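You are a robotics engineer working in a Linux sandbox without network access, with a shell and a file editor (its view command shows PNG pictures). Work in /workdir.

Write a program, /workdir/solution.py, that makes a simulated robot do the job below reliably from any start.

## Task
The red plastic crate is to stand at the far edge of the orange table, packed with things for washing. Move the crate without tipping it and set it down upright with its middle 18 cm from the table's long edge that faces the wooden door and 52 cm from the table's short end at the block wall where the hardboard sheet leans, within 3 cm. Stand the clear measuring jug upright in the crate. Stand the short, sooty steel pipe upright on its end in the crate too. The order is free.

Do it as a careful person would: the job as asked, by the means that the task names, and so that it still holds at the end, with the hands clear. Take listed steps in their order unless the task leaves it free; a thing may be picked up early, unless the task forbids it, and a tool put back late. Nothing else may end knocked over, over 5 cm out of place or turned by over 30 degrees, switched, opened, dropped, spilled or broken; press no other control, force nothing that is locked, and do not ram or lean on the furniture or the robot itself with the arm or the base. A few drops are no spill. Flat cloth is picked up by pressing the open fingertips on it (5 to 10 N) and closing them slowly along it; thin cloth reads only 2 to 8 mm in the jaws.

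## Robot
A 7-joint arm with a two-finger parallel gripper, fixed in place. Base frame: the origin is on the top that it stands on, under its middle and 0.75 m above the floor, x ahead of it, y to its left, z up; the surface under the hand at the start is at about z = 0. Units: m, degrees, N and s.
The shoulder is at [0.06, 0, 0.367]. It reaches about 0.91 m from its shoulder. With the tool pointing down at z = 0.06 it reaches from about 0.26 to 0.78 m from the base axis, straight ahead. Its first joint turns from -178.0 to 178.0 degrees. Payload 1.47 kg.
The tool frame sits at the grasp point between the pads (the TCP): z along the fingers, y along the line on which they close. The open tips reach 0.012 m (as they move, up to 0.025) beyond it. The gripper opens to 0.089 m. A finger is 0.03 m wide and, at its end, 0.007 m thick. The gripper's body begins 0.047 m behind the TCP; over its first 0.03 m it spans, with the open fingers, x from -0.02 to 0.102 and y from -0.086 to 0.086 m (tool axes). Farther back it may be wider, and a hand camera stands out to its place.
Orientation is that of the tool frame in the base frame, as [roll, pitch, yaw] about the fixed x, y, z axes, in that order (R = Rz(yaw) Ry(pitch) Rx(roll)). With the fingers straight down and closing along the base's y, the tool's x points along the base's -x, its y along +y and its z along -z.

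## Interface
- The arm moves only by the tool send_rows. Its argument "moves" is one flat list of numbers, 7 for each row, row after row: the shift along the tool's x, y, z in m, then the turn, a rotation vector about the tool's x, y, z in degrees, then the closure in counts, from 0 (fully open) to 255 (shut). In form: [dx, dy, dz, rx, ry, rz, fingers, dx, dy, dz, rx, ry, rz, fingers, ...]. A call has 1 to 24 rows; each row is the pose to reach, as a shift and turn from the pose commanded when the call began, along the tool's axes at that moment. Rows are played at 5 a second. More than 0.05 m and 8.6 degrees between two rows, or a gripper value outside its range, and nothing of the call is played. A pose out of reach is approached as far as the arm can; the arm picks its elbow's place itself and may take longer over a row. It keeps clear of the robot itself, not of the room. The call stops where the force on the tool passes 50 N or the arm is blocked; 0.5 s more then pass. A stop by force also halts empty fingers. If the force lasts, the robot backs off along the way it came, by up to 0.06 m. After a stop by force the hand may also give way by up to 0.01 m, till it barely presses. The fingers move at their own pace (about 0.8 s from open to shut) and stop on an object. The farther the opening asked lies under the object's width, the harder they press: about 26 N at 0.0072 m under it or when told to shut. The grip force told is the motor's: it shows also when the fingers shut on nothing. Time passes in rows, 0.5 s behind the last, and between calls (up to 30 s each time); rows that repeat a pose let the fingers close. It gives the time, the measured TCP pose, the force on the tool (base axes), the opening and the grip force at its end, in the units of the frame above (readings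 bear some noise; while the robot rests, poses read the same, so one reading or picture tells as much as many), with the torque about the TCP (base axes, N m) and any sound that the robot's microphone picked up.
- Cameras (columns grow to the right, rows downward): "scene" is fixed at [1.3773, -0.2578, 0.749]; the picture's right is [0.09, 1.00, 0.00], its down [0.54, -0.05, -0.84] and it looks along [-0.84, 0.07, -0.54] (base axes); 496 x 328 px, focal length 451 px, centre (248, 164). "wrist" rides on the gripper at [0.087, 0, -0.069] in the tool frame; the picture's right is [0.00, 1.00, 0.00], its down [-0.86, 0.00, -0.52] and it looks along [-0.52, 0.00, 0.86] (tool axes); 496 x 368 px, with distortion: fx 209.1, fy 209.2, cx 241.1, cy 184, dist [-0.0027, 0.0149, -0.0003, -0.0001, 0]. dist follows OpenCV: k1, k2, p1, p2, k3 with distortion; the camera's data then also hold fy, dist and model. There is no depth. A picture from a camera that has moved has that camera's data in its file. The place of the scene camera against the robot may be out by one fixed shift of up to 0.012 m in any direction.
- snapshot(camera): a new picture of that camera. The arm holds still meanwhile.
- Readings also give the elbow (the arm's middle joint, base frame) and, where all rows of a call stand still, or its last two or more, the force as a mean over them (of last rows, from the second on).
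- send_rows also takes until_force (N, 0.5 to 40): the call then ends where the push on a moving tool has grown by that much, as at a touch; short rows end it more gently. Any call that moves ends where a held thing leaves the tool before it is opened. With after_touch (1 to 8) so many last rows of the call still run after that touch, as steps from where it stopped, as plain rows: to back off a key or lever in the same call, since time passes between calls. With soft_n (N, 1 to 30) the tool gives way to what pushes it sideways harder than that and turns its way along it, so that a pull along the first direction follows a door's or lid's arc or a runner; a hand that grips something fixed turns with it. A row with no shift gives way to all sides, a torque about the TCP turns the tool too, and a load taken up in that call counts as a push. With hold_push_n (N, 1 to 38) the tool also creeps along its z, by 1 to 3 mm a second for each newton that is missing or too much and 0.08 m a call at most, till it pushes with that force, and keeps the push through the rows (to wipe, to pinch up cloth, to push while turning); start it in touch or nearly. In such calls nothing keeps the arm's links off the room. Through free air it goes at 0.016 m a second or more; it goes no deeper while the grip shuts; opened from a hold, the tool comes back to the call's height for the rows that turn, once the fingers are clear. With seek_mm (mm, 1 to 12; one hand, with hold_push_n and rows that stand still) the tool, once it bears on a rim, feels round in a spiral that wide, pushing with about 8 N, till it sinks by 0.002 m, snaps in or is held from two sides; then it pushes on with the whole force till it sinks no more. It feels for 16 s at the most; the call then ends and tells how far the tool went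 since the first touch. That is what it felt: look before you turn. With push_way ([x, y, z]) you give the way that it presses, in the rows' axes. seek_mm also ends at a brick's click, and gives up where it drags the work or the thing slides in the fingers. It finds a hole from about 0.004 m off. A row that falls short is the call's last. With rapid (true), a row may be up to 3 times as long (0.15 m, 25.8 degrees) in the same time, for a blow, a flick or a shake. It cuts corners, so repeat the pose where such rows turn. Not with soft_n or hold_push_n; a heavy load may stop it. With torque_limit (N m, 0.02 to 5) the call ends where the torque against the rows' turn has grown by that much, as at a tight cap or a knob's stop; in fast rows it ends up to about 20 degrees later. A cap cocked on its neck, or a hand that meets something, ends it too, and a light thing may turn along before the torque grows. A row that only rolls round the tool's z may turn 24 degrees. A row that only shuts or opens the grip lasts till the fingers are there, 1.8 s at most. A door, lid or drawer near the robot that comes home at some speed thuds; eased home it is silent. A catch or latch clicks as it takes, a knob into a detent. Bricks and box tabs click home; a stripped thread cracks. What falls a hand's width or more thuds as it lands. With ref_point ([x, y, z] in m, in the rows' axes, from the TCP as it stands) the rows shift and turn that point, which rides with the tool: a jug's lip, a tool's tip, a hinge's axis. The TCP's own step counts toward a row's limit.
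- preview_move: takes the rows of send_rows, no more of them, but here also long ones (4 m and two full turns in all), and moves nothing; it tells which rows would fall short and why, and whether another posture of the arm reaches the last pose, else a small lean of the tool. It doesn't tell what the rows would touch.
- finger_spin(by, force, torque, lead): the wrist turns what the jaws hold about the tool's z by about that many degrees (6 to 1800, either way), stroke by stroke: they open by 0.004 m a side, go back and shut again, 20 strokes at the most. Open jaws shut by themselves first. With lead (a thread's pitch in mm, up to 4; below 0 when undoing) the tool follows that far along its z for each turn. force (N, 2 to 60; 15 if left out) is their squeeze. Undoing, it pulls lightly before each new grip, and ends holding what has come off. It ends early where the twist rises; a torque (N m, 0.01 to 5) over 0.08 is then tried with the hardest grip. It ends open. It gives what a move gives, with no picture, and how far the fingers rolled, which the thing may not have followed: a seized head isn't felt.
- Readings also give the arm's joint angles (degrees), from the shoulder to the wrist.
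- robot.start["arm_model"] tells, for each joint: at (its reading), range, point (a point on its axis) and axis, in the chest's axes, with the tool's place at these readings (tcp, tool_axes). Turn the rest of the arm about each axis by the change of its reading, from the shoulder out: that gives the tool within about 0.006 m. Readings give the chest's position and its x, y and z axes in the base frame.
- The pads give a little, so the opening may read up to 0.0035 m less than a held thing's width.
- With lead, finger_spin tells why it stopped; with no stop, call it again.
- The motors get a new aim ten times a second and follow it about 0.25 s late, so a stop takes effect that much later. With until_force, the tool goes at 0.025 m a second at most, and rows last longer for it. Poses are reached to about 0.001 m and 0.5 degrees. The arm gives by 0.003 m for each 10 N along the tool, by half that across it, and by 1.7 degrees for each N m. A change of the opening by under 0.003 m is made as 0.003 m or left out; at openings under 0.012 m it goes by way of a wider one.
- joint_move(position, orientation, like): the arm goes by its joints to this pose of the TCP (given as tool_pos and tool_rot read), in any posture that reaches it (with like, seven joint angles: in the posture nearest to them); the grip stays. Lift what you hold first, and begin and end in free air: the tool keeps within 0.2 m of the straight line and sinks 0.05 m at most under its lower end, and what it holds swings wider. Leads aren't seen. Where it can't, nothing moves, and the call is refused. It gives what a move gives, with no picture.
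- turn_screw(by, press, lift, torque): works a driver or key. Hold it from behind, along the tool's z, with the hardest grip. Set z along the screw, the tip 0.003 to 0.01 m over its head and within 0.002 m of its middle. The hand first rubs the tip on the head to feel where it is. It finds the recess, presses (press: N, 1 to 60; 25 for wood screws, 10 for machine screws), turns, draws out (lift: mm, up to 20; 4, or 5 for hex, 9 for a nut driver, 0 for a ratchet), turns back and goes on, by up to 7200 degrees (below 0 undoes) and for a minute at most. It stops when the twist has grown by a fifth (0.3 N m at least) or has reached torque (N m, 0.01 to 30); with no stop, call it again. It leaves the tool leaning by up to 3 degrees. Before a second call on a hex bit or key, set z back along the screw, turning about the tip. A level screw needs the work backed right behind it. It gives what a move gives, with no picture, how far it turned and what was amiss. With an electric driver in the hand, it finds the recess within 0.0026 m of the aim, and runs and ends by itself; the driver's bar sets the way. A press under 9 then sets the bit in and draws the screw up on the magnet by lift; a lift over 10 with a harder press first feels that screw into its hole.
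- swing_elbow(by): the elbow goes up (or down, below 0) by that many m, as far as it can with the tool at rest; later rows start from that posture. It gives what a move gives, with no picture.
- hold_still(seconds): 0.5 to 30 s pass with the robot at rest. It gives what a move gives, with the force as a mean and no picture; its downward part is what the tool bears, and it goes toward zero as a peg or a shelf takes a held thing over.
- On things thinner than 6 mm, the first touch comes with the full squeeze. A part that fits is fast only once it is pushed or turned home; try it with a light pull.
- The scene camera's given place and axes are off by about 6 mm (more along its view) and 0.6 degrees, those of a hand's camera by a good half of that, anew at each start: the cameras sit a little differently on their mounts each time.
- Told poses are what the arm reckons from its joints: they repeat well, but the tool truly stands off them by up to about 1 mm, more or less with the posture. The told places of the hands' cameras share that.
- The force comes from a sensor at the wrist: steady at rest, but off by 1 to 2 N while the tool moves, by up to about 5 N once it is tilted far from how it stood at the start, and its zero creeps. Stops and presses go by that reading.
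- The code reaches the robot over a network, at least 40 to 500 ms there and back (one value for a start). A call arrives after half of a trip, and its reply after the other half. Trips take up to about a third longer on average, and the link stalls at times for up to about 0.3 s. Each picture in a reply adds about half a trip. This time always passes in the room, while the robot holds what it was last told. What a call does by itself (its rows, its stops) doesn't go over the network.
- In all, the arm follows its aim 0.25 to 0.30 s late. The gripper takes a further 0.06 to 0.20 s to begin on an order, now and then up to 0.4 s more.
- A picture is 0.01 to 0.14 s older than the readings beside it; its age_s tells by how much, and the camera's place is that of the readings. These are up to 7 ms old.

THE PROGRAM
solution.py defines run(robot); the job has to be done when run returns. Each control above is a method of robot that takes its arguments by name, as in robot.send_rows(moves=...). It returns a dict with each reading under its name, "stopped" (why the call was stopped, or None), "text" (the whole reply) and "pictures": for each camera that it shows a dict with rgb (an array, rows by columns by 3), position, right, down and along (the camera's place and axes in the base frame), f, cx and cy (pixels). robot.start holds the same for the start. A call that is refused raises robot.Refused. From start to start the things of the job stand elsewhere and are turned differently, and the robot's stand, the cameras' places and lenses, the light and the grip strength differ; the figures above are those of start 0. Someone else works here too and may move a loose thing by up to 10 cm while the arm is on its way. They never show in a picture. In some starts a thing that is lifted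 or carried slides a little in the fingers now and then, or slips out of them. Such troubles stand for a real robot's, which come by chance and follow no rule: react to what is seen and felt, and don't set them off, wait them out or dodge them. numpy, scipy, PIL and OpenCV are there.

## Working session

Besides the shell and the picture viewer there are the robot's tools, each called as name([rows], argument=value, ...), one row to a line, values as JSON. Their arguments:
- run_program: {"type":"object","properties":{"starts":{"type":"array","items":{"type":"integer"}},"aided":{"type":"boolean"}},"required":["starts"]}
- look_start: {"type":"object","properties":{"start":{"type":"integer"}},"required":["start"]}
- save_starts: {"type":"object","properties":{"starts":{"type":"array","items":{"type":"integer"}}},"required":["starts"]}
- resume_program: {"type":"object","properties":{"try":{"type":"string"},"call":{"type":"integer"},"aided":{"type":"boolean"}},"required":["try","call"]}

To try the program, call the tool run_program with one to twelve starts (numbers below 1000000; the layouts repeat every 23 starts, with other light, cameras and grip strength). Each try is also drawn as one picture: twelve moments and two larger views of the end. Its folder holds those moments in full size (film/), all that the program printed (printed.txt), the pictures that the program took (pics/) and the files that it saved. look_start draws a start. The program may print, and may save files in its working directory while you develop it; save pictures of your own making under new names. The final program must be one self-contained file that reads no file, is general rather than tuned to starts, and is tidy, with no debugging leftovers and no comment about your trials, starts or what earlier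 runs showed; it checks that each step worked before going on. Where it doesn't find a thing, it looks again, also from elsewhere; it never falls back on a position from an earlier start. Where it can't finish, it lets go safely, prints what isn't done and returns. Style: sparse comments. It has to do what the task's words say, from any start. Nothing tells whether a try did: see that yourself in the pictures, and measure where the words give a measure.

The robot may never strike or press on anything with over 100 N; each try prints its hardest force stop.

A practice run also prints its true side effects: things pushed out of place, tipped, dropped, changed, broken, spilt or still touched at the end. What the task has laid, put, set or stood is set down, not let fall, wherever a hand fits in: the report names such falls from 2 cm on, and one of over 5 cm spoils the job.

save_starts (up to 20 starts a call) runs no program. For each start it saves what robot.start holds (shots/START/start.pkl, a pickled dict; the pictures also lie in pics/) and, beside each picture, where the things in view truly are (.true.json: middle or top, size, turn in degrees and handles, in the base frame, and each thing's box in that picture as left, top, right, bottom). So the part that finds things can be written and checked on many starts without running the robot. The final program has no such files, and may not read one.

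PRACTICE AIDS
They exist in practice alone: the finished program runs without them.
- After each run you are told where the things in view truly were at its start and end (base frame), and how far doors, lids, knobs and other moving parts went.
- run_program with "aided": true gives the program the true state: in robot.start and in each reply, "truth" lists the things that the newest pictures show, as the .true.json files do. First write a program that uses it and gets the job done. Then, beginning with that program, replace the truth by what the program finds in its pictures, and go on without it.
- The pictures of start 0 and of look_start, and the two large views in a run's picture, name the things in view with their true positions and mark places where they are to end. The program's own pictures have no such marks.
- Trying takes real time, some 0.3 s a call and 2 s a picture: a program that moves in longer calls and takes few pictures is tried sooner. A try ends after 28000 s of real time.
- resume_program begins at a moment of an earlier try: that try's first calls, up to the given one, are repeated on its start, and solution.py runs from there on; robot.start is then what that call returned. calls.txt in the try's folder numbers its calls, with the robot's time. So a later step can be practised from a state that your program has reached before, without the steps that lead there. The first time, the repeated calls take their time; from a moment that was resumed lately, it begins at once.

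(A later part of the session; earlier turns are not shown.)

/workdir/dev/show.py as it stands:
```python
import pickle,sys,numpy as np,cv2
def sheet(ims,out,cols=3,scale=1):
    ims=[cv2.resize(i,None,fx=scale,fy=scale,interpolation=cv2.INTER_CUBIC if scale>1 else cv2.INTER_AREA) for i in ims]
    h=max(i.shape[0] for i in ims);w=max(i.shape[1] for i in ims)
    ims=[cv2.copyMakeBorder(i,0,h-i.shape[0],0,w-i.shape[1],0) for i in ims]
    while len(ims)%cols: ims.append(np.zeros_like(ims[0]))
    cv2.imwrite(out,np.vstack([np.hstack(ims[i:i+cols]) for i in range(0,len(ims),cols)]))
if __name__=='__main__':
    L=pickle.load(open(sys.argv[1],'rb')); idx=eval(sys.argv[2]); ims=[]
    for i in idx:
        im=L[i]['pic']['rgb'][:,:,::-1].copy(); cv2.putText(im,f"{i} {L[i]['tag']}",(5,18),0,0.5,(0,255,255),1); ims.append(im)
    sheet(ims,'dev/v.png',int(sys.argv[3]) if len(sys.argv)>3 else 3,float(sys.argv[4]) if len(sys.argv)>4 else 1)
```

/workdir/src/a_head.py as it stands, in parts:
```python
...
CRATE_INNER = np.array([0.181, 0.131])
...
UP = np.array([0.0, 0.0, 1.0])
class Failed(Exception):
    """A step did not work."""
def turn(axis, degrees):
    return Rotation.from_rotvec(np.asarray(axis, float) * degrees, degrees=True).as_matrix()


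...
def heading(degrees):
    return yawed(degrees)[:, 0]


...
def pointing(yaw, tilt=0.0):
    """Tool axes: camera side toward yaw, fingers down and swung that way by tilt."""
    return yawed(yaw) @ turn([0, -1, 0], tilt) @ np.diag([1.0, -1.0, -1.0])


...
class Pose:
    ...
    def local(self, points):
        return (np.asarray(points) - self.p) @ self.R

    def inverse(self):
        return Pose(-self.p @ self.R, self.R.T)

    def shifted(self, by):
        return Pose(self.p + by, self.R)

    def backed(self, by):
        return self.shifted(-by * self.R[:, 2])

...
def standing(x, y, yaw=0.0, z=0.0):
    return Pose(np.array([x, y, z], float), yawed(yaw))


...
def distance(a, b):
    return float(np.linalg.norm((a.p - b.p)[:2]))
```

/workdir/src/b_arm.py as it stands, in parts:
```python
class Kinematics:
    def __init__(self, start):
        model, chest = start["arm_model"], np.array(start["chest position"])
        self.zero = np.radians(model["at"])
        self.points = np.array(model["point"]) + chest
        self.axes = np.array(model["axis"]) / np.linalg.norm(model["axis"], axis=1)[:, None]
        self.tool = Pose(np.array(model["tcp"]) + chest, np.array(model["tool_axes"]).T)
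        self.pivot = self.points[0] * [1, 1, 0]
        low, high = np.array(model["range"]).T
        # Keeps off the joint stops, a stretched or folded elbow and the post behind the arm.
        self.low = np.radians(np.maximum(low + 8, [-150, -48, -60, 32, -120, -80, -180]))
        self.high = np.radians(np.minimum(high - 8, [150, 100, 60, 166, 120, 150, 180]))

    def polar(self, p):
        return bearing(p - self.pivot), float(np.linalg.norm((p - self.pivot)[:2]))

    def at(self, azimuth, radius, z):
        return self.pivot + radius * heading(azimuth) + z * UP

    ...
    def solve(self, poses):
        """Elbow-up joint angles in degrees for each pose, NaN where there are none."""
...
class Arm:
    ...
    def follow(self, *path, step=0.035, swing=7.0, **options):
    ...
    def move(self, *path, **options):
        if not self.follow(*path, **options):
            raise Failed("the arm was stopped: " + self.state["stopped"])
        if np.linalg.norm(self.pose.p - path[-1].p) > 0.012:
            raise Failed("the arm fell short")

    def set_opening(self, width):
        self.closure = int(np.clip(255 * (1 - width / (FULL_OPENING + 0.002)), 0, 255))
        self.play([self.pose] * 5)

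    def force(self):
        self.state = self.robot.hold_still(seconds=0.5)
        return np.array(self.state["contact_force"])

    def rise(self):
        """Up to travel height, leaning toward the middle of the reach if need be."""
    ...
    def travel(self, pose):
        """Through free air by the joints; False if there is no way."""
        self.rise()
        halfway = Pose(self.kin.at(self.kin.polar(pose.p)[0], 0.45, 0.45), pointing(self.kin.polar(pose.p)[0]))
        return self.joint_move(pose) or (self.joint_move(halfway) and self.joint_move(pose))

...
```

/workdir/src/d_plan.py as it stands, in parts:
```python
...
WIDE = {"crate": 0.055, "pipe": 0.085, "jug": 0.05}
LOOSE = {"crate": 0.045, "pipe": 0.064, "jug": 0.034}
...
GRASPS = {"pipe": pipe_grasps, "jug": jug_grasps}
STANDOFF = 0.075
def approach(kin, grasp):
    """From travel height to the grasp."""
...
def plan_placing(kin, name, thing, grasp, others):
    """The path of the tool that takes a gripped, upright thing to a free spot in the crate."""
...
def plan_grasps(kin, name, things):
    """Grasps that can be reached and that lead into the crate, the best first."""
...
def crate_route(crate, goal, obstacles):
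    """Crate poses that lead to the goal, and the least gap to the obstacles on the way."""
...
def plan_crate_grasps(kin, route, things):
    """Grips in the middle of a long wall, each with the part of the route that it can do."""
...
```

```bash
cd /workdir; sed -i 's/np.minimum(high - 8, \[150, 100, 60, 166, 120, 150, 180\])/np.minimum(high - 4, [150, 100, 60, 180, 120, 150, 166])/; s/np.maximum(low + 8, \[-150, -48, -60, 32, -120, -80, -180\])/np.maximum(low + 4, [-150, -48, -60, 32, -120, -80, -166])/' src/b_arm.py
cat > src/e_job.py <<'E'
class Job:
    def __init__(self, robot):
        self.arm = Arm(robot)
        self.kin = self.arm.kin
        self.eye = Eye(robot, self.arm)
        self.things, self.goal = {}, None

    def look_at(self, target, height, slant=0):
        """A picture of the target from about that height, as nearly from above as the arm allows."""
        azimuth = self.kin.polar(target)[0]
        options = []
        for yaw, angle in product((0, -45, 45, -90, 90, -150, 150), range(-30, 61, 10)):
            R = pointing(azimuth + yaw, angle + 21)
            camera = target - (height - target[2]) * (np.tan(np.radians(angle)) * heading(azimuth + yaw) - UP)
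            options.append((abs(angle - slant) + abs(yaw) / 12, Pose(camera - R @ self.eye.mount.p, R)))
        poses = [pose for _, pose in sorted(options, key=lambda option: option[0])]
        for pose in [pose for pose, q in zip(poses, self.kin.solve(poses)) if q[3] < 160][:6]:
            if self.arm.travel(pose):
                return self.eye.take()
        raise Failed("no place to look from")

    def survey(self):
        self.arm.rise()
        views = []
        for azimuth in range(-120, 81, 40):
            if self.arm.travel(Pose(self.kin.at(azimuth, 0.45, 0.6), pointing(azimuth, 40))):
                views.append(self.eye.take("survey"))
        self.goal, self.things = stub_survey(views)
        for along in (-0.45, -0.1):
            self.look_at(self.goal([along, -0.42, 0]), 0.6, 10).tag("end")

    def locate(self, name):
        height = 0.58 if name == "crate" else 0.46
        view = self.look_at(self.things[name].p + 0.08 * UP, height).tag("top " + name)
        self.things[name] = stub_find(name, view) or self.things[name]
        return self.things[name]

    def packed(self, name):
        spot = self.things["crate"].local(self.things[name].p)
        return bool((np.abs(spot[:2]) < CRATE_INNER).all())

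    def reach(self, name, grasp, standoff=0.0):
        """Brings the open hand round the thing, checking on the way that it is still there."""
        arm, planned = self.arm, self.things[name]
        path = approach(self.kin, grasp.backed(standoff))
        arm.set_opening(WIDE[name])
        for label, waypoints in (("high", []), ("near", path[1:3])):
            if waypoints:
                arm.move(*[pose.shifted(self.things[name].p - planned.p) for pose in waypoints])
            seen = stub_find(name, self.eye.take(label + " " + name))
            if seen is None:
                raise Failed(f"the {name} is not where it was")
            self.things[name] = seen
            if distance(seen, planned) > 0.015:
                raise Failed(f"the {name} has moved")
        grasp = grasp.shifted(self.things[name].p - planned.p)
        if not arm.follow(grasp.backed(STANDOFF + standoff - 0.01), grasp, step=0.008, until_force=6):
            if np.linalg.norm(arm.pose.p - grasp.p) > 0.004:
                arm.follow(path[2])
                raise Failed(f"the hand met something on its way to the {name}")
        self.eye.take("around " + name)

    def release(self, name):
        self.arm.set_opening(LOOSE[name])
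        self.arm.follow(self.arm.pose.backed(0.085 if name == "crate" else 0.06), step=0.015)
        self.arm.rise()

    def move_crate(self):
        arm, crate = self.arm, self.things["crate"]
        outside = {name: self.things[name] for name in GRASPS if not self.packed(name)}
        route, gap = crate_route(crate, self.goal, outside)
        for grip, count in plan_crate_grasps(self.kin, route, self.things):
            if arm.travel(approach(self.kin, (crate @ grip).backed(0.02))[0]):
                break
        else:
            raise Failed("no way to grip the crate")
        self.reach("crate", crate @ grip, 0.02)
        empty = arm.force()
        arm.set_opening(0)
        shut = arm.opening
        dbg(self, "shut", "crate")
        if not 0.005 < shut < 0.02:
            self.release("crate")
            raise Failed("the crate's wall is not in the grip")
        base = route[0].shifted(self.things["crate"].p - crate.p)
        held, lean = base @ grip, 0.0
        axis = -np.sign(grip.p[1]) * crate.R[:, 0]

        def leant(height, angle):
            return Pose(held.p + height * UP, turn(axis, angle) @ held.R)

        # The crate's weight prises the jaws apart; leaning the hand by as much keeps it level.
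        for height in (0.004, 0.007, 0.009, 0.011, 0.013, 0.02):
            lean = min(lean + 3.5, 5.5 + 1440 * max(arm.opening - shut, 0), 13)
            arm.follow(leant(height, lean), step=0.003, swing=1.5)
            dbg(self, f"lift {height} {lean:.1f}", "crate")
        self.eye.take("held crate")
        tool = base.inverse() @ leant(height, lean)
        arm.follow(*[pose @ tool for pose in route[2:count]], step=0.016, swing=2)
        dbg(self, "carried", "crate")
        arm.follow(arm.pose.shifted(-0.025 * UP), step=0.002, until_force=6)
        dbg(self, "touch", "crate")
        here = arm.pose
        arm.follow(Pose(here.p - 0.002 * UP, (route[count - 1] @ grip).R), swing=2.5)
        dbg(self, "level", "crate")
        self.things["crate"] = route[count - 1]
        self.release("crate")

    def pack(self, name):
        arm = self.arm
        for grasp in plan_grasps(self.kin, name, self.things):
            if arm.travel(approach(self.kin, grasp)[0]):
                break
        else:
            raise Failed(f"no way to grip the {name}")
        self.reach(name, grasp)
        grasp, thing = arm.pose, self.things[name]
        others = {key: pose for key, pose in self.things.items() if key != name}
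        path = plan_placing(self.kin, name, thing, grasp, others)
        if path is None:
            self.release(name)
            raise Failed(f"no way to bring the {name} into the crate")
        dbg(self, "around", name)
        arm.set_opening(0)
        dbg(self, "shut", name)
        arm.follow(path[0], step=0.008)
        arm.force()
        dbg(self, "lifted", name)
        self.eye.take("lifted " + name)
        arm.follow(*path[1:-2], step=0.03, swing=7)
        arm.force()
        dbg(self, "over", name)
        self.eye.take("over " + name)
        end = path[-1]
        arm.follow(end.shifted(0.03 * UP), step=0.02)
        arm.follow(end.shifted(-0.008 * UP), step=0.002, until_force=4)
        dbg(self, "touch", name)
        self.things[name] = end @ (grasp.inverse() @ thing)
        self.release(name)
        self.eye.take("left " + name)

    def work(self):
        self.survey()
        for name in ("pipe", "jug", "crate"):
            self.locate(name)
        for _ in range(10):
            try:
                if distance(self.things["crate"], self.goal) > 0.012:
                    self.move_crate()
                    self.locate("crate")
                    continue
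                name = next((name for name in GRASPS if not self.packed(name)), None)
                if name is None:
                    self.locate("crate")
                    return
                self.locate(name)
                self.pack(name)
                self.locate(name)
            except Failed as reason:
                print("Trying again:", reason)
                self.arm.rise()
                self.locate("crate")


def run(robot):
    Job(robot).work()
E
cat > dev/stub.py <<'E'
import pickle, faulthandler
LOG=[]
NAMES=dict(crate='plastic crate',jug='measuring jug',pipe='steel pipe mould')
def _truth(o):
    return {x['name']:x for x in (o.get('truth') or [])}
class View:
    def tag(s,t): s.d['tag']=t; return s
class Eye:
    def __init__(s,robot,arm):
        s.robot,s.arm=robot,arm; w=robot.start['pictures']['wrist']
        s.mount=arm.pose.inverse()@Pose(np.array(w['position']),np.array([w['right'],w['down'],w['along']]).T)
        LOG.append(dict(tag='start',pic=robot.start['pictures']['scene'],truth=robot.start.get('truth')))
    def take(s,tag=''):
        o=s.robot.snapshot(camera='wrist'); v=View()
        v.d=dict(tag=tag,pic=o['pictures']['wrist'],p=s.arm.pose.p,R=s.arm.pose.R,opening=s.arm.opening,truth=o.get('truth')); LOG.append(v.d); return v
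def stub_find(name,view):
    t=_truth(view.d).get(NAMES[name])
    return t and standing(*t['centre'][:2],t['yaw'],round(max(t['foot_top_z'][0],0),3))
def stub_survey(views):
    T={}
    for d in LOG: T.update(_truth(d))
    st=T['bare back strip']
    return standing(*st['top'][:2],st['yaw'])@standing(0.33,-0.04,90),{k:standing(*T[n]['centre'][:2],T[n]['yaw']) for k,n in NAMES.items()}
def dbg(job,tag,name):
    o=job.arm.state; t=_truth(o).get(NAMES[name],{})
    print(f"{o['t']:.0f}",name,tag,o['tool_pos'],o['tool_rot'],'F',o['contact_force'],o['opening'],o['finger_force'],'|',t.get('centre'),t.get('yaw'),t.get('tilt'),t.get('foot_top_z'))
E
cat > dev/tail.py <<'E'

_run=run
def run(robot):
    faulthandler.dump_traceback_later(900, exit=True)
    try: _run(robot)
    finally:
        faulthandler.cancel_dump_traceback_later()
        pickle.dump(LOG,open('log.pkl','wb'))
E
cat src/a_head.py src/b_arm.py dev/stub.py src/d_plan.py src/e_job.py dev/tail.py > solution.py; timeout 300 python3 dev/plan_test.py | cut -c1-200
```

```text
0 gap 0.144 counts [np.int64(10), np.int64(10)] | pipe r 0.28 tilt 0 j7 5 ang 0 -> [0.07 0.05] room 0.061 | jug r 0.74 tilt -0 j7 71 ang -90 -> [-0.07 -0.  ] room 0.032 1.1s
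1 gap 0.052 counts [np.int64(25), np.int64(25), np.int64(12), np.int64(12)] | pipe r 0.67 tilt 0 j7 6 ang 0 -> [0.07 0.05] room 0.061 | jug r 0.78 tilt -0 j7 -93 ang 135 -> [-0.09 -0.  ] room 0.029 0.
2 gap 0.166 counts [np.int64(15), np.int64(15)] | pipe r 0.24 tilt 0 j7 -2 ang 0 -> [0.07 0.05] room 0.062 | jug r 0.80 tilt -12 j7 -133 ang -75 -> [-0.07  -0.025] room 0.032 1.5s
3 gap 0.083 counts [np.int64(25), np.int64(25), np.int64(7), np.int64(7)] | pipe r 0.28 tilt 0 j7 -2 ang 0 -> [0.07 0.05] room 0.061 | jug r 0.77 tilt -0 j7 -111 ang 135 -> [-0.09 -0.  ] room 0.029 0.
4 gap 0.114 counts [np.int64(25), np.int64(25), np.int64(6), np.int64(6)] | pipe r 0.65 tilt 0 j7 -4 ang 0 -> [0.07 0.05] room 0.061 | jug r 0.79 tilt 10 j7 -61 ang 90 -> [-0.07  -0.025] room 0.038 2.
5 gap 0.041 counts [np.int64(25), np.int64(25), np.int64(11), np.int64(11)] | pipe r 0.33 tilt 0 j7 -3 ang 0 -> [0.07  0.075] room 0.036 | jug r 0.77 tilt -0 j7 -89 ang -45 -> [-0.07  -0.025] room 0.0
6 gap 0.090 counts [np.int64(25), np.int64(25)] | pipe r 0.66 tilt 0 j7 -0 ang 0 -> [0.07 0.05] room 0.061 | jug r 0.77 tilt -0 j7 -65 ang 90 -> [-0.07  -0.025] room 0.045 0.9s
7 gap 0.028 counts [np.int64(25), np.int64(25), np.int64(15)] | pipe r 0.19 tilt -12 j7 -3 ang 0 -> [-0.11  0.  ] room 0.051 | jug r 0.32 tilt -0 j7 -46 ang 90 -> [0.07 0.  ] room 0.038 0.8s
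8 gap 0.066 counts [np.int64(25)] | pipe r 0.30 tilt 0 j7 5 ang 0 -> [-0.11  0.  ] room 0.051 | jug r 0.21 tilt -0 j7 -105 ang 60 -> [0.07  0.025] room 0.048 0.8s
9 gap 0.060 counts [np.int64(25), np.int64(25), np.int64(8), np.int64(8)] | pipe r 0.60 tilt 0 j7 3 ang 0 -> [0.07 0.05] room 0.061 | jug r 0.78 tilt -0 j7 -106 ang -60 -> [-0.07  -0.025] room 0.044 0
10 gap 0.053 counts [np.int64(13), np.int64(13)] | pipe r 0.64 tilt 0 j7 -40 ang 0 -> [0.07  0.025] room 0.086 | jug r 0.80 tilt -12 j7 120 ang 105 -> [-0.07  -0.025] room 0.040 1.8s
11 gap 0.105 counts [np.int64(25), np.int64(25)] | pipe r 0.52 tilt 0 j7 -3 ang 0 -> [0.07  0.075] room 0.037 | jug r 0.83 tilt 28 j7 46 ang 90 -> [-0.07   0.025] room 0.039 1.1s
12 gap 0.107 counts [np.int64(25), np.int64(25), np.int64(15), np.int64(15)] | pipe r 0.51 tilt 0 j7 -0 ang 0 -> [0.07 0.05] room 0.061 | jug r 0.80 tilt 10 j7 44 ang -60 -> [-0.07  -0.025] room 0.041
13 gap 0.060 counts [np.int64(25), np.int64(25), np.int64(9), np.int64(9)] | pipe r 0.54 tilt 0 j7 -6 ang 0 -> [0.07 0.05] room 0.062 | jug r 0.77 tilt -0 j7 -50 ang -105 -> [-0.07 -0.  ] room 0.025 1
14 gap 0.084 counts [np.int64(25), np.int64(25)] | pipe r 0.43 tilt 0 j7 6 ang 0 -> [0.07 0.05] room 0.061 | jug r 0.73 tilt -0 j7 17 ang 90 -> [-0.07   0.025] room 0.035 1.2s
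15 gap 0.110 counts [np.int64(25), np.int64(25)] | pipe r 0.60 tilt 0 j7 -2 ang 0 -> [0.07  0.075] room 0.036 | jug r 0.78 tilt -0 j7 70 ang -90 -> [-0.07 -0.  ] room 0.033 0.9s
16 gap 0.049 counts [np.int64(25), np.int64(25), np.int64(18)] | pipe r 0.23 tilt 0 j7 -164 ang 0 -> [0.11 0.  ] room 0.051 | jug r 0.24 tilt -12 j7 -40 ang -75 -> [-0.07   0.025] room 0.038 0.7s
17 gap 0.102 counts [np.int64(25), np.int64(25), np.int64(8), np.int64(8)] | pipe r 0.64 tilt 0 j7 -111 ang 0 -> [0.07  0.025] room 0.086 | jug r 0.79 tilt 20 j7 -2 ang -90 -> [-0.07  0.  ] room 0.041
18 gap 0.095 counts [np.int64(11), np.int64(11)] | pipe r 0.58 tilt 0 j7 -1 ang 0 -> [0.07 0.05] room 0.061 | jug r 0.79 tilt 10 j7 42 ang -90 -> [-0.07 -0.  ] room 0.041 1.1s
19 gap 0.111 counts [np.int64(25)] | pipe r 0.24 tilt 0 j7 -6 ang 0 -> [-0.11  0.  ] room 0.051 | jug r 0.37 tilt -0 j7 -6 ang 90 -> [0.07  0.025] room 0.046 0.7s
20 gap 0.092 counts [np.int64(25), np.int64(25), np.int64(15), np.int64(15)] | pipe r 0.56 tilt 0 j7 4 ang 0 -> [0.07 0.05] room 0.062 | jug r 0.81 tilt 20 j7 35 ang 90 -> [-0.07 -0.  ] room 0.034 1.3
21 gap 0.059 counts [np.int64(17), np.int64(17)] | pipe r 0.45 tilt 0 j7 2 ang 0 -> [0.07 0.05] room 0.061 | jug r 0.76 tilt 10 j7 17 ang -75 -> [-0.07  -0.025] room 0.035 1.2s
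22 gap 0.058 counts [np.int64(25), np.int64(25)] | pipe r 0.31 tilt 0 j7 3 ang 0 -> [0.07 0.05] room 0.061 | jug r 0.76 tilt -0 j7 -89 ang 90 -> [-0.07  -0.025] room 0.046 0.9s
```

run_program(starts=[11,7], aided=true)

```text
start 11: the program ran to its end; ended at 157 s after 97 calls; force stops 0; side effects: none; picture: runs/010_start11/film.png
truly, at the start (base frame, m): plastic crate middle [0.571, -0.012, 0.085], turned 90.0 degrees; bare back strip top [0.43, 0.0, 0.0], turned 0.0 degrees; measuring jug middle [0.789, -0.403, 0.073], turned 17.0 degrees; crate top [0.571, -0.012, 0.012], turned 90.0 degrees; steel pipe mould middle [0.444, -0.351, 0.058], turned 112.0 degrees
truly, at the end (base frame, m): plastic crate middle [0.763, -0.036, 0.085], turned 90.0 degrees; bare back strip top [0.43, 0.0, 0.0], turned 0.0 degrees; measuring jug middle [0.755, -0.109, 0.085], turned -4.0 degrees; crate top [0.763, -0.036, 0.012], turned 90.0 degrees; steel pipe mould middle [0.688, 0.034, 0.07], turned 158.0 degrees
18, 0.1326] [-176.3, 0.0, -89.8] F [0.4, 0.2, -9.3] 0.0111 27.8 | [0.571, -0.012, 0.088] 90.0 1 [0.0, 0.176]
50 crate lift 0.009 7.1 [0.427, -0.0133, 0.135] [-173.0, 0.0, -90.1] F [0.4, 0.4, -9.3] 0.0135 27.5 | [0.569, -0.014, 0.089] 90.0 2 [0.0, 0.179]
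51 crate lift 0.011 10.5 [0.4278, -0.0113, 0.137] [-169.8, 0.0, -90.3] F [-0.6, 0.9, -9.1] 0.0159 27.8 | [0.57, -0.012, 0.09] 90.0 2 [0.0, 0.18]
52 crate lift 0.013 13.0 [0.4268, -0.0125, 0.1383] [-167.6, 0.1, -90.0] F [0.0, 0.6, -11.7] 0.0165 28.1 | [0.571, -0.013, 0.096] 90.0 0 [0.01, 0.181]
54 crate lift 0.02 13.0 [0.4259, -0.0144, 0.1469] [-164.4, -0.1, -90.0] F [-0.3, -0.5, -9.6] 0.0165 28.1 | [0.572, -0.014, 0.112] 90.0 3 [0.019, 0.206]
60 crate carried [0.6183, -0.0362, 0.1498] [-166.7, 0.0, -89.9] F [0.2, 0.2, -10.0] 0.0165 27.9 | [0.763, -0.036, 0.109] 90.0 1 [0.022, 0.196]
64 crate touch [0.6193, -0.0357, 0.1274] [-166.6, 0.1, -89.8] F [-0.2, 0.4, -4.4] 0.0165 27.0 | [0.764, -0.035, 0.087] 90.0 1 [0.0, 0.173]
65 crate level [0.6215, -0.0362, 0.128] [-178.3, -0.1, -90.0] F [1.1, -0.1, 0.8] 0.01 27.9 | [0.764, -0.036, 0.085] 90.0 0 [0.0, 0.17]
87 pipe around [0.4439, -0.3513, 0.0902] [-179.6, -0.1, -45.2] F [0.3, 0.4, 0.2] 0.0837 0.0 | [0.444, -0.351, 0.058] 112.0 0 [0.0, 0.116]
90 pipe shut [0.444, -0.3506, 0.0905] [-179.6, -0.1, -45.2] F [0.5, 0.6, 0.4] 0.0408 28.0 | [0.445, -0.351, 0.058] 112.0 0 [0.0, 0.116]
93 pipe lifted [0.4443, -0.3512, 0.1201] [-179.6, -0.1, -45.2] F [0.0, 0.1, -0.7] 0.0408 28.1 | [0.444, -0.351, 0.088] 112.0 0 [0.03, 0.146]
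101 pipe over [0.6886, 0.0338, 0.2939] [-179.7, -0.1, 0.4] F [0.3, 0.2, -0.5] 0.0408 27.5 | [0.689, 0.034, 0.261] 158.0 0 [0.203, 0.319]
108 pipe touch [0.6882, 0.0341, 0.1026] [-179.6, -0.1, 0.4] F [0.2, 0.3, 0.7] 0.0408 27.9 | [0.688, 0.034, 0.07] 158.0 0 [0.012, 0.128]
130 jug around [0.7722, -0.3477, 0.1353] [174.5, -28.1, 19.4] F [0.4, -0.1, 0.7] 0.0491 0.0 | [0.789, -0.403, 0.073] 17.0 0 [0.0, 0.145]
132 jug shut [0.772, -0.3477, 0.1352] [174.8, -28.2, 19.3] F [0.5, 0.6, 0.5] 0.0076 27.6 | [0.803, -0.393, 0.074] 36.0 1 [-0.001, 0.148]
135 jug lifted [0.7721, -0.3478, 0.1653] [174.3, -27.9, 19.4] F [0.3, 0.1, -0.7] 0.0076 28.1 | [0.803, -0.393, 0.104] 36.0 2 [0.028, 0.179]
141 jug over [0.7597, -0.0525, 0.3394] [174.4, -28.2, -20.3] F [0.1, -0.1, -1.0] 0.0076 28.0 | [0.755, -0.107, 0.278] -4.0 2 [0.203, 0.353]
148 jug touch [0.7614, -0.0528, 0.1473] [174.5, -28.2, -20.8] F [-0.1, 0.0, 0.6] 0.0076 28.1 | [0.756, -0.107, 0.086] -4.0 2 [0.011, 0.161]

start 7: the program ran to its end; ended at 162 s after 98 calls; force stops 0; side effects: none; picture: runs/010_start7/film.png
truly, at the start (base frame, m): plastic crate middle [0.586, 0.212, 0.085], turned 0.0 degrees; bare back strip top [0.6, 0.17, 0.0], turned -90.0 degrees; measuring jug middle [0.273, -0.239, 0.073], turned 79.0 degrees; crate top [0.586, 0.212, 0.012], turned 0.0 degrees; steel pipe mould middle [0.188, 0.14, 0.058], turned 88.0 degrees; low brown carton middle [0.517, -0.525, 0.048], turned -90.0 degrees
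truly, at the end (base frame, m): plastic crate middle [0.562, -0.159, 0.085], turned 0.0 degrees; bare back strip top [0.6, 0.17, 0.0], turned -90.0 degrees; measuring jug middle [0.636, -0.149, 0.085], turned 62.0 degrees; crate top [0.562, -0.159, 0.012], turned 0.0 degrees; steel pipe mould middle [0.452, -0.159, 0.07], turned 38.0 degrees
.007 5.5 [0.5861, 0.069, 0.1323] [-176.2, 0.0, 0.1] F [0.6, -0.5, -9.0] 0.0111 27.6 | [0.586, 0.211, 0.088] 0.0 1 [0.0, 0.176]
53 crate lift 0.009 6.1 [0.5866, 0.0685, 0.135] [-173.8, -0.1, 0.1] F [0.0, -0.3, -9.6] 0.0132 27.8 | [0.587, 0.21, 0.089] 0.0 2 [0.0, 0.179]
54 crate lift 0.011 9.1 [0.586, 0.0686, 0.1371] [-171.0, 0.0, 0.1] F [-0.9, 0.0, -9.7] 0.0151 27.5 | [0.586, 0.211, 0.09] 0.0 2 [0.0, 0.181]
55 crate lift 0.013 11.8 [0.5856, 0.0691, 0.1387] [-168.7, 0.1, -0.2] F [-0.1, 0.0, -10.7] 0.0164 27.5 | [0.586, 0.212, 0.093] 0.0 1 [0.005, 0.182]
57 crate lift 0.02 13.0 [0.5892, 0.0678, 0.1556] [-165.6, -0.6, 0.1] F [2.0, 0.1, -0.9] 0.0176 27.3 | [0.587, 0.213, 0.085] 0.0 0 [0.0, 0.17]
63 crate carried [0.5637, -0.3017, 0.1512] [-166.0, -0.5, 0.1] F [-1.3, 6.4, 20.3] 0.0101 27.7 | [0.561, -0.147, 0.111] 0.0 11 [-0.001, 0.222]
64 crate touch [0.5646, -0.3034, 0.1537] [-168.0, -0.5, 0.1] F [0.7, 1.5, -4.1] 0.0124 28.5 | [0.562, -0.153, 0.097] 0.0 5 [-0.001, 0.195]
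66 crate level [0.5652, -0.3027, 0.1541] [-177.5, -0.4, -0.1] F [2.8, 0.0, 2.3] 0.0101 28.3 | [0.563, -0.159, 0.085] 0.0 0 [0.0, 0.17]
91 pipe around [0.188, 0.1402, 0.0901] [-179.6, 12.1, 45.3] F [-0.4, 0.1, 0.2] 0.0836 0.0 | [0.188, 0.14, 0.058] 88.0 0 [0.0, 0.116]
94 pipe shut [0.1879, 0.14, 0.0902] [-179.6, 12.1, 45.2] F [-0.3, -0.3, 0.0] 0.0412 26.9 | [0.188, 0.14, 0.058] 88.0 0 [0.0, 0.116]
96 pipe lifted [0.1874, 0.14, 0.1197] [-179.6, 12.1, 45.2] F [-0.3, 0.0, -0.9] 0.0412 27.8 | [0.187, 0.14, 0.087] 88.0 0 [0.029, 0.145]
104 pipe over [0.4539, -0.1571, 0.2961] [-179.8, 12.2, -4.0] F [-0.4, 0.1, -1.1] 0.0412 27.8 | [0.453, -0.158, 0.264] 39.0 0 [0.206, 0.322]
111 pipe touch [0.4523, -0.1586, 0.1022] [-179.6, 12.0, -4.5] F [0.2, 0.3, 0.4] 0.0412 27.1 | [0.452, -0.159, 0.07] 38.0 0 [0.012, 0.128]
133 jug around [0.217, -0.2284, 0.1304] [-175.0, -0.1, -101.0] F [-0.4, -0.3, 0.3] 0.0491 0.0 | [0.273, -0.239, 0.073] 79.0 0 [0.0, 0.145]
136 jug shut [0.2168, -0.2282, 0.1303] [-175.1, 0.1, -101.1] F [-0.3, 0.5, 0.1] 0.0053 26.9 | [0.271, -0.223, 0.073] 95.0 0 [-0.001, 0.146]
138 jug lifted [0.2166, -0.2286, 0.1607] [-174.6, -0.2, -101.0] F [-0.2, -0.1, -1.5] 0.0053 26.1 | [0.271, -0.224, 0.104] 95.0 1 [0.029, 0.178]
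145 jug over [0.5875, -0.1229, 0.3349] [-175.0, 0.2, -127.9] F [-0.4, -0.4, -1.5] 0.0048 26.7 | [0.637, -0.145, 0.276] 64.0 1 [0.202, 0.35]
151 jug touch [0.5871, -0.1238, 0.1441] [-175.0, -0.1, -128.4] F [-0.1, 0.1, -1.3] 0.0048 27.0 | [0.637, -0.147, 0.085] 64.0 1 [0.011, 0.16]
```

```bash
cd /workdir; cat runs/010*/printed.txt
```

```text
46 crate shut [0.4281, -0.0118, 0.126] [-178.4, -0.3, -89.9] F [-1.4, -0.2, 0.0] 0.01 27.7 | [0.571, -0.012, 0.085] 90.0 0 [0.0, 0.17]
47 crate lift 0.004 3.5 [0.4264, -0.012, 0.1276] [-178.2, 0.1, -89.9] F [-0.8, 0.3, -3.6] 0.01 28.2 | [0.569, -0.012, 0.086] 90.0 0 [0.0, 0.172]
48 crate lift 0.007 5.5 [0.4281, -0.0118, 0.1326] [-176.3, 0.0, -89.8] F [0.4, 0.2, -9.3] 0.0111 27.8 | [0.571, -0.012, 0.088] 90.0 1 [0.0, 0.176]
50 crate lift 0.009 7.1 [0.427, -0.0133, 0.135] [-173.0, 0.0, -90.1] F [0.4, 0.4, -9.3] 0.0135 27.5 | [0.569, -0.014, 0.089] 90.0 2 [0.0, 0.179]
51 crate lift 0.011 10.5 [0.4278, -0.0113, 0.137] [-169.8, 0.0, -90.3] F [-0.6, 0.9, -9.1] 0.0159 27.8 | [0.57, -0.012, 0.09] 90.0 2 [0.0, 0.18]
52 crate lift 0.013 13.0 [0.4268, -0.0125, 0.1383] [-167.6, 0.1, -90.0] F [0.0, 0.6, -11.7] 0.0165 28.1 | [0.571, -0.013, 0.096] 90.0 0 [0.01, 0.181]
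54 crate lift 0.02 13.0 [0.4259, -0.0144, 0.1469] [-164.4, -0.1, -90.0] F [-0.3, -0.5, -9.6] 0.0165 28.1 | [0.572, -0.014, 0.112] 90.0 3 [0.019, 0.206]
60 crate carried [0.6183, -0.0362, 0.1498] [-166.7, 0.0, -89.9] F [0.2, 0.2, -10.0] 0.0165 27.9 | [0.763, -0.036, 0.109] 90.0 1 [0.022, 0.196]
64 crate touch [0.6193, -0.0357, 0.1274] [-166.6, 0.1, -89.8] F [-0.2, 0.4, -4.4] 0.0165 27.0 | [0.764, -0.035, 0.087] 90.0 1 [0.0, 0.173]
65 crate level [0.6215, -0.0362, 0.128] [-178.3, -0.1, -90.0] F [1.1, -0.1, 0.8] 0.01 27.9 | [0.764, -0.036, 0.085] 90.0 0 [0.0, 0.17]
87 pipe around [0.4439, -0.3513, 0.0902] [-179.6, -0.1, -45.2] F [0.3, 0.4, 0.2] 0.0837 0.0 | [0.444, -0.351, 0.058] 112.0 0 [0.0, 0.116]
90 pipe shut [0.444, -0.3506, 0.0905] [-179.6, -0.1, -45.2] F [0.5, 0.6, 0.4] 0.0408 28.0 | [0.445, -0.351, 0.058] 112.0 0 [0.0, 0.116]
93 pipe lifted [0.4443, -0.3512, 0.1201] [-179.6, -0.1, -45.2] F [0.0, 0.1, -0.7] 0.0408 28.1 | [0.444, -0.351, 0.088] 112.0 0 [0.03, 0.146]
101 pipe over [0.6886, 0.0338, 0.2939] [-179.7, -0.1, 0.4] F [0.3, 0.2, -0.5] 0.0408 27.5 | [0.689, 0.034, 0.261] 158.0 0 [0.203, 0.319]
108 pipe touch [0.6882, 0.0341, 0.1026] [-179.6, -0.1, 0.4] F [0.2, 0.3, 0.7] 0.0408 27.9 | [0.688, 0.034, 0.07] 158.0 0 [0.012, 0.128]
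130 jug around [0.7722, -0.3477, 0.1353] [174.5, -28.1, 19.4] F [0.4, -0.1, 0.7] 0.0491 0.0 | [0.789, -0.403, 0.073] 17.0 0 [0.0, 0.145]
132 jug shut [0.772, -0.3477, 0.1352] [174.8, -28.2, 19.3] F [0.5, 0.6, 0.5] 0.0076 27.6 | [0.803, -0.393, 0.074] 36.0 1 [-0.001, 0.148]
135 jug lifted [0.7721, -0.3478, 0.1653] [174.3, -27.9, 19.4] F [0.3, 0.1, -0.7] 0.0076 28.1 | [0.803, -0.393, 0.104] 36.0 2 [0.028, 0.179]
141 jug over [0.7597, -0.0525, 0.3394] [174.4, -28.2, -20.3] F [0.1, -0.1, -1.0] 0.0076 28.0 | [0.755, -0.107, 0.278] -4.0 2 [0.203, 0.353]
148 jug touch [0.7614, -0.0528, 0.1473] [174.5, -28.2, -20.8] F [-0.1, 0.0, 0.6] 0.0076 28.1 | [0.756, -0.107, 0.086] -4.0 2 [0.011, 0.161]
49 crate shut [0.5851, 0.0692, 0.1257] [-179.0, 0.0, -0.3] F [0.1, 1.0, 0.2] 0.0107 27.1 | [0.586, 0.211, 0.085] 0.0 0 [0.0, 0.17]
50 crate lift 0.004 3.5 [0.5855, 0.0672, 0.1274] [-177.6, 0.1, 0.0] F [-0.3, 0.4, -5.5] 0.0101 28.0 | [0.586, 0.209, 0.086] 0.0 0 [0.0, 0.172]
52 crate lift 0.007 5.5 [0.5861, 0.069, 0.1323] [-176.2, 0.0, 0.1] F [0.6, -0.5, -9.0] 0.0111 27.6 | [0.586, 0.211, 0.088] 0.0 1 [0.0, 0.176]
53 crate lift 0.009 6.1 [0.5866, 0.0685, 0.135] [-173.8, -0.1, 0.1] F [0.0, -0.3, -9.6] 0.0132 27.8 | [0.587, 0.21, 0.089] 0.0 2 [0.0, 0.179]
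54 crate lift 0.011 9.1 [0.586, 0.0686, 0.1371] [-171.0, 0.0, 0.1] F [-0.9, 0.0, -9.7] 0.0151 27.5 | [0.586, 0.211, 0.09] 0.0 2 [0.0, 0.181]
55 crate lift 0.013 11.8 [0.5856, 0.0691, 0.1387] [-168.7, 0.1, -0.2] F [-0.1, 0.0, -10.7] 0.0164 27.5 | [0.586, 0.212, 0.093] 0.0 1 [0.005, 0.182]
57 crate lift 0.02 13.0 [0.5892, 0.0678, 0.1556] [-165.6, -0.6, 0.1] F [2.0, 0.1, -0.9] 0.0176 27.3 | [0.587, 0.213, 0.085] 0.0 0 [0.0, 0.17]
63 crate carried [0.5637, -0.3017, 0.1512] [-166.0, -0.5, 0.1] F [-1.3, 6.4, 20.3] 0.0101 27.7 | [0.561, -0.147, 0.111] 0.0 11 [-0.001, 0.222]
64 crate touch [0.5646, -0.3034, 0.1537] [-168.0, -0.5, 0.1] F [0.7, 1.5, -4.1] 0.0124 28.5 | [0.562, -0.153, 0.097] 0.0 5 [-0.001, 0.195]
66 crate level [0.5652, -0.3027, 0.1541] [-177.5, -0.4, -0.1] F [2.8, 0.0, 2.3] 0.0101 28.3 | [0.563, -0.159, 0.085] 0.0 0 [0.0, 0.17]
91 pipe around [0.188, 0.1402, 0.0901] [-179.6, 12.1, 45.3] F [-0.4, 0.1, 0.2] 0.0836 0.0 | [0.188, 0.14, 0.058] 88.0 0 [0.0, 0.116]
94 pipe shut [0.1879, 0.14, 0.0902] [-179.6, 12.1, 45.2] F [-0.3, -0.3, 0.0] 0.0412 26.9 | [0.188, 0.14, 0.058] 88.0 0 [0.0, 0.116]
96 pipe lifted [0.1874, 0.14, 0.1197] [-179.6, 12.1, 45.2] F [-0.3, 0.0, -0.9] 0.0412 27.8 | [0.187, 0.14, 0.087] 88.0 0 [0.029, 0.145]
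104 pipe over [0.4539, -0.1571, 0.2961] [-179.8, 12.2, -4.0] F [-0.4, 0.1, -1.1] 0.0412 27.8 | [0.453, -0.158, 0.264] 39.0 0 [0.206, 0.322]
111 pipe touch [0.4523, -0.1586, 0.1022] [-179.6, 12.0, -4.5] F [0.2, 0.3, 0.4] 0.0412 27.1 | [0.452, -0.159, 0.07] 38.0 0 [0.012, 0.128]
133 jug around [0.217, -0.2284, 0.1304] [-175.0, -0.1, -101.0] F [-0.4, -0.3, 0.3] 0.0491 0.0 | [0.273, -0.239, 0.073] 79.0 0 [0.0, 0.145]
136 jug shut [0.2168, -0.2282, 0.1303] [-175.1, 0.1, -101.1] F [-0.3, 0.5, 0.1] 0.0053 26.9 | [0.271, -0.223, 0.073] 95.0 0 [-0.001, 0.146]
138 jug lifted [0.2166, -0.2286, 0.1607] [-174.6, -0.2, -101.0] F [-0.2, -0.1, -1.5] 0.0053 26.1 | [0.271, -0.224, 0.104] 95.0 1 [0.029, 0.178]
145 jug over [0.5875, -0.1229, 0.3349] [-175.0, 0.2, -127.9] F [-0.4, -0.4, -1.5] 0.0048 26.7 | [0.637, -0.145, 0.276] 64.0 1 [0.202, 0.35]
151 jug touch [0.5871, -0.1238, 0.1441] [-175.0, -0.1, -128.4] F [-0.1, 0.1, -1.3] 0.0048 27.0 | [0.637, -0.147, 0.085] 64.0 1 [0.011, 0.16]
```

```bash
cd /workdir; python3 -c "
import pickle
print([(i,d['tag']) for i,d in enumerate(pickle.load(open('runs/010_start11/log.pkl','rb')))])"; python3 dev/show.py runs/010_start11/log.pkl "[7,12,13,15,18,19,20,21,22,23,24,25,26,27,28,29,30,31,32,33]" 5 0.72
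```

```text
[(0, 'start'), (1, 'survey'), (2, 'survey'), (3, 'survey'), (4, 'survey'), (5, 'survey'), (6, 'survey'), (7, 'end'), (8, 'end'), (9, 'top pipe'), (10, 'top jug'), (11, 'top crate'), (12, 'high crate'), (13, 'near crate'), (14, 'around crate'), (15, 'held crate'), (16, 'top crate'), (17, 'top pipe'), (18, 'high pipe'), (19, 'near pipe'), (20, 'around pipe'), (21, 'lifted pipe'), (22, 'over pipe'), (23, 'left pipe'), (24, 'top pipe'), (25, 'top jug'), (26, 'high jug'), (27, 'near jug'), (28, 'around jug'), (29, 'lifted jug'), (30, 'over jug'), (31, 'left jug'), (32, 'top jug'), (33, 'top crate')]
```

View /workdir/dev/v.png

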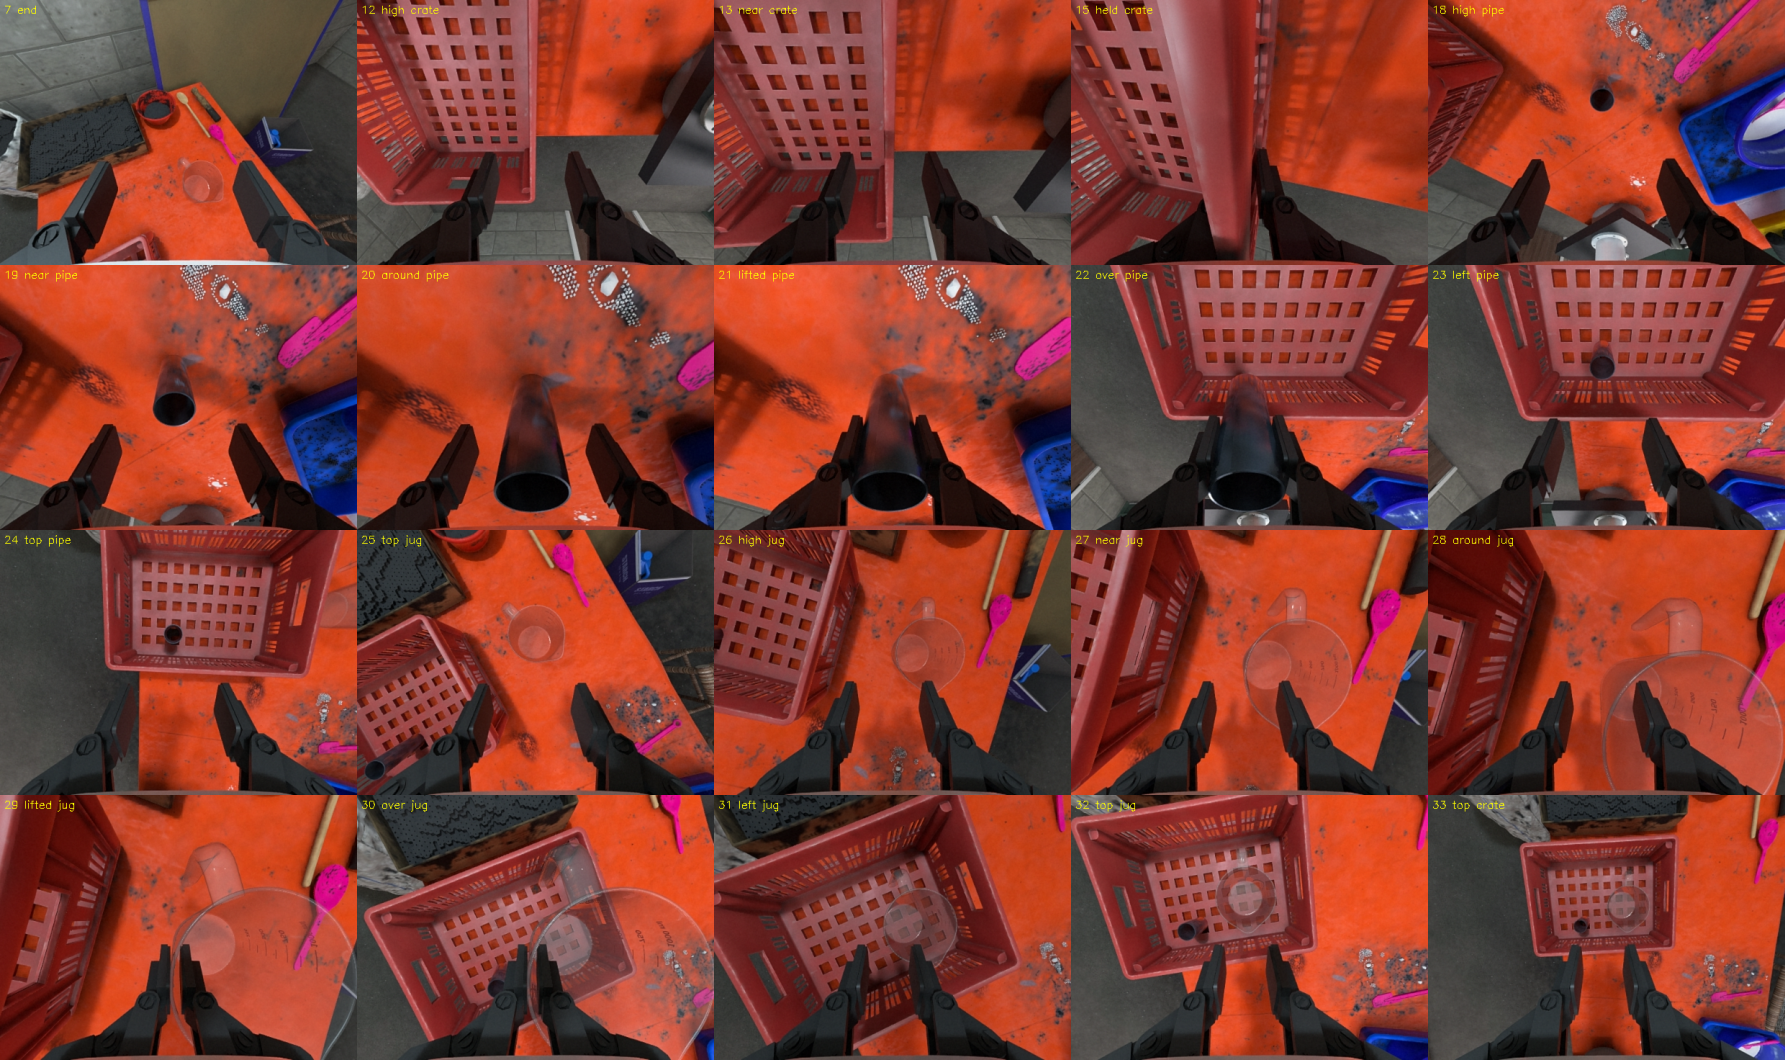

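```bash
cd /workdir; python3 - <<'E'
import re
s=open('dev/stub.py').read()
s=s.replace("""    return t and standing(*t['centre'][:2],t['yaw'],round(max(t['foot_top_z'][0],0),3))""","""    return t and standing(*t['centre'][:2],t['yaw'],round(max(t['foot_top_z'][0],0),3))@standing(-0.0145*(name=='jug'),0)""")
s=s[:s.index('def dbg')]+"def dbg(*a): pass\n"
open('dev/stub.py','w').write(s)
s=open('src/e_job.py').read()
s=s.replace("""        self.eye.take("held crate")
""","""        self.eye.take("held crate")
        if empty[2] - arm.force()[2] < 5:
            self.release("crate")
            raise Failed("the crate slipped")
""")
s=s.replace("""        self.eye.take("lifted " + name)
""","""        self.eye.take("lifted " + name)
        if arm.opening < 0.002:
            self.release(name)
            raise Failed("slipped")
""")
s=s.replace("""        self.eye.take("over " + name)
""","""        self.eye.take("over " + name)
        if arm.opening < 0.002:
            self.release(name)
            raise Failed("slipped later")
""")
open('src/e_job.py','w').write(s)
E
cat > dev/tail.py <<'E'

import pickle, faulthandler, sys as _sys, time as _time
_NAMES=dict(crate='plastic crate',jug='measuring jug',pipe='steel pipe mould')
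class _Proxy:
    def __init__(s,robot):
        s._r=robot; s.start=robot.start; s.Refused=robot.Refused; s._f=open('trace.txt','w',buffering=1); s._n=0; s._last={}; s._o=robot.start
        s.log=[dict(tag='start',pic=robot.start['pictures']['scene'],truth=robot.start.get('truth'),start={k:v for k,v in robot.start.items() if k!='pictures'},wrist=robot.start['pictures']['wrist'])]
    def __getattr__(s,name):
        def call(**kw):
            fr=_sys._getframe(1); st=[]
            while fr and len(st)<12:
                if fr.f_code.co_name not in('play','follow','run','_run','<module>','work','call','joint_move','take'): st.append(fr.f_code.co_name+(':'+fr.f_locals['name'] if isinstance(fr.f_locals.get('name'),str) else ''))
                if fr.f_code.co_name=='work': break
                fr=fr.f_back
            where='<'.join(st[:3]); s._n+=1
            try: o=getattr(s._r,name)(**kw)
            except s.Refused as e:
                print(s._n,name,where,'REFUSED',e,file=s._f); raise
            line=f"{s._n} {name[:5]} {where}"
            if 'tool_pos' in o:
                s._o=o; line+=f" t{o['t']:.0f} {o['tool_pos']} F{o['contact_force']} o{o['opening']}"
                snd=[l for l in o['text'].split('\n') if 'sound' in l or 'heard' in l]
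                line+=(' STOP '+o['stopped'][:70] if o['stopped'] else '')+' '.join(snd)
            for k,n in _NAMES.items():
                for t in o.get('truth') or []:
                    v=(t.get('centre'),t.get('yaw'),t.get('tilt'),t.get('foot_top_z',[0])[0])
                    if t['name']==n and s._last.get(k)!=v: s._last[k]=v; line+=f" |{k} {v}"
            if name=='snapshot':
                line+=f' #{len(s.log)}'
                s.log.append(dict(tag=where,pic=o['pictures'][kw['camera']],p=np.array(s._o['tool_pos']),R=Rotation.from_euler('xyz',s._o['tool_rot'],degrees=True).as_matrix(),opening=s._o['opening'],truth=o.get('truth')))
            print(line,file=s._f)
            return o
        return call
_run=run
def run(robot):
    faulthandler.dump_traceback_later(1200, exit=True)
    p=_Proxy(robot)
    try: _run(p)
    finally:
        faulthandler.cancel_dump_traceback_later()
        pickle.dump(globals().get('LOG') or p.log,open('log.pkl','wb'))
E
cat src/a_head.py src/b_arm.py dev/stub.py src/d_plan.py src/e_job.py dev/tail.py > solution.py; python3 -c "import solution"
```

```text
(no output)
```

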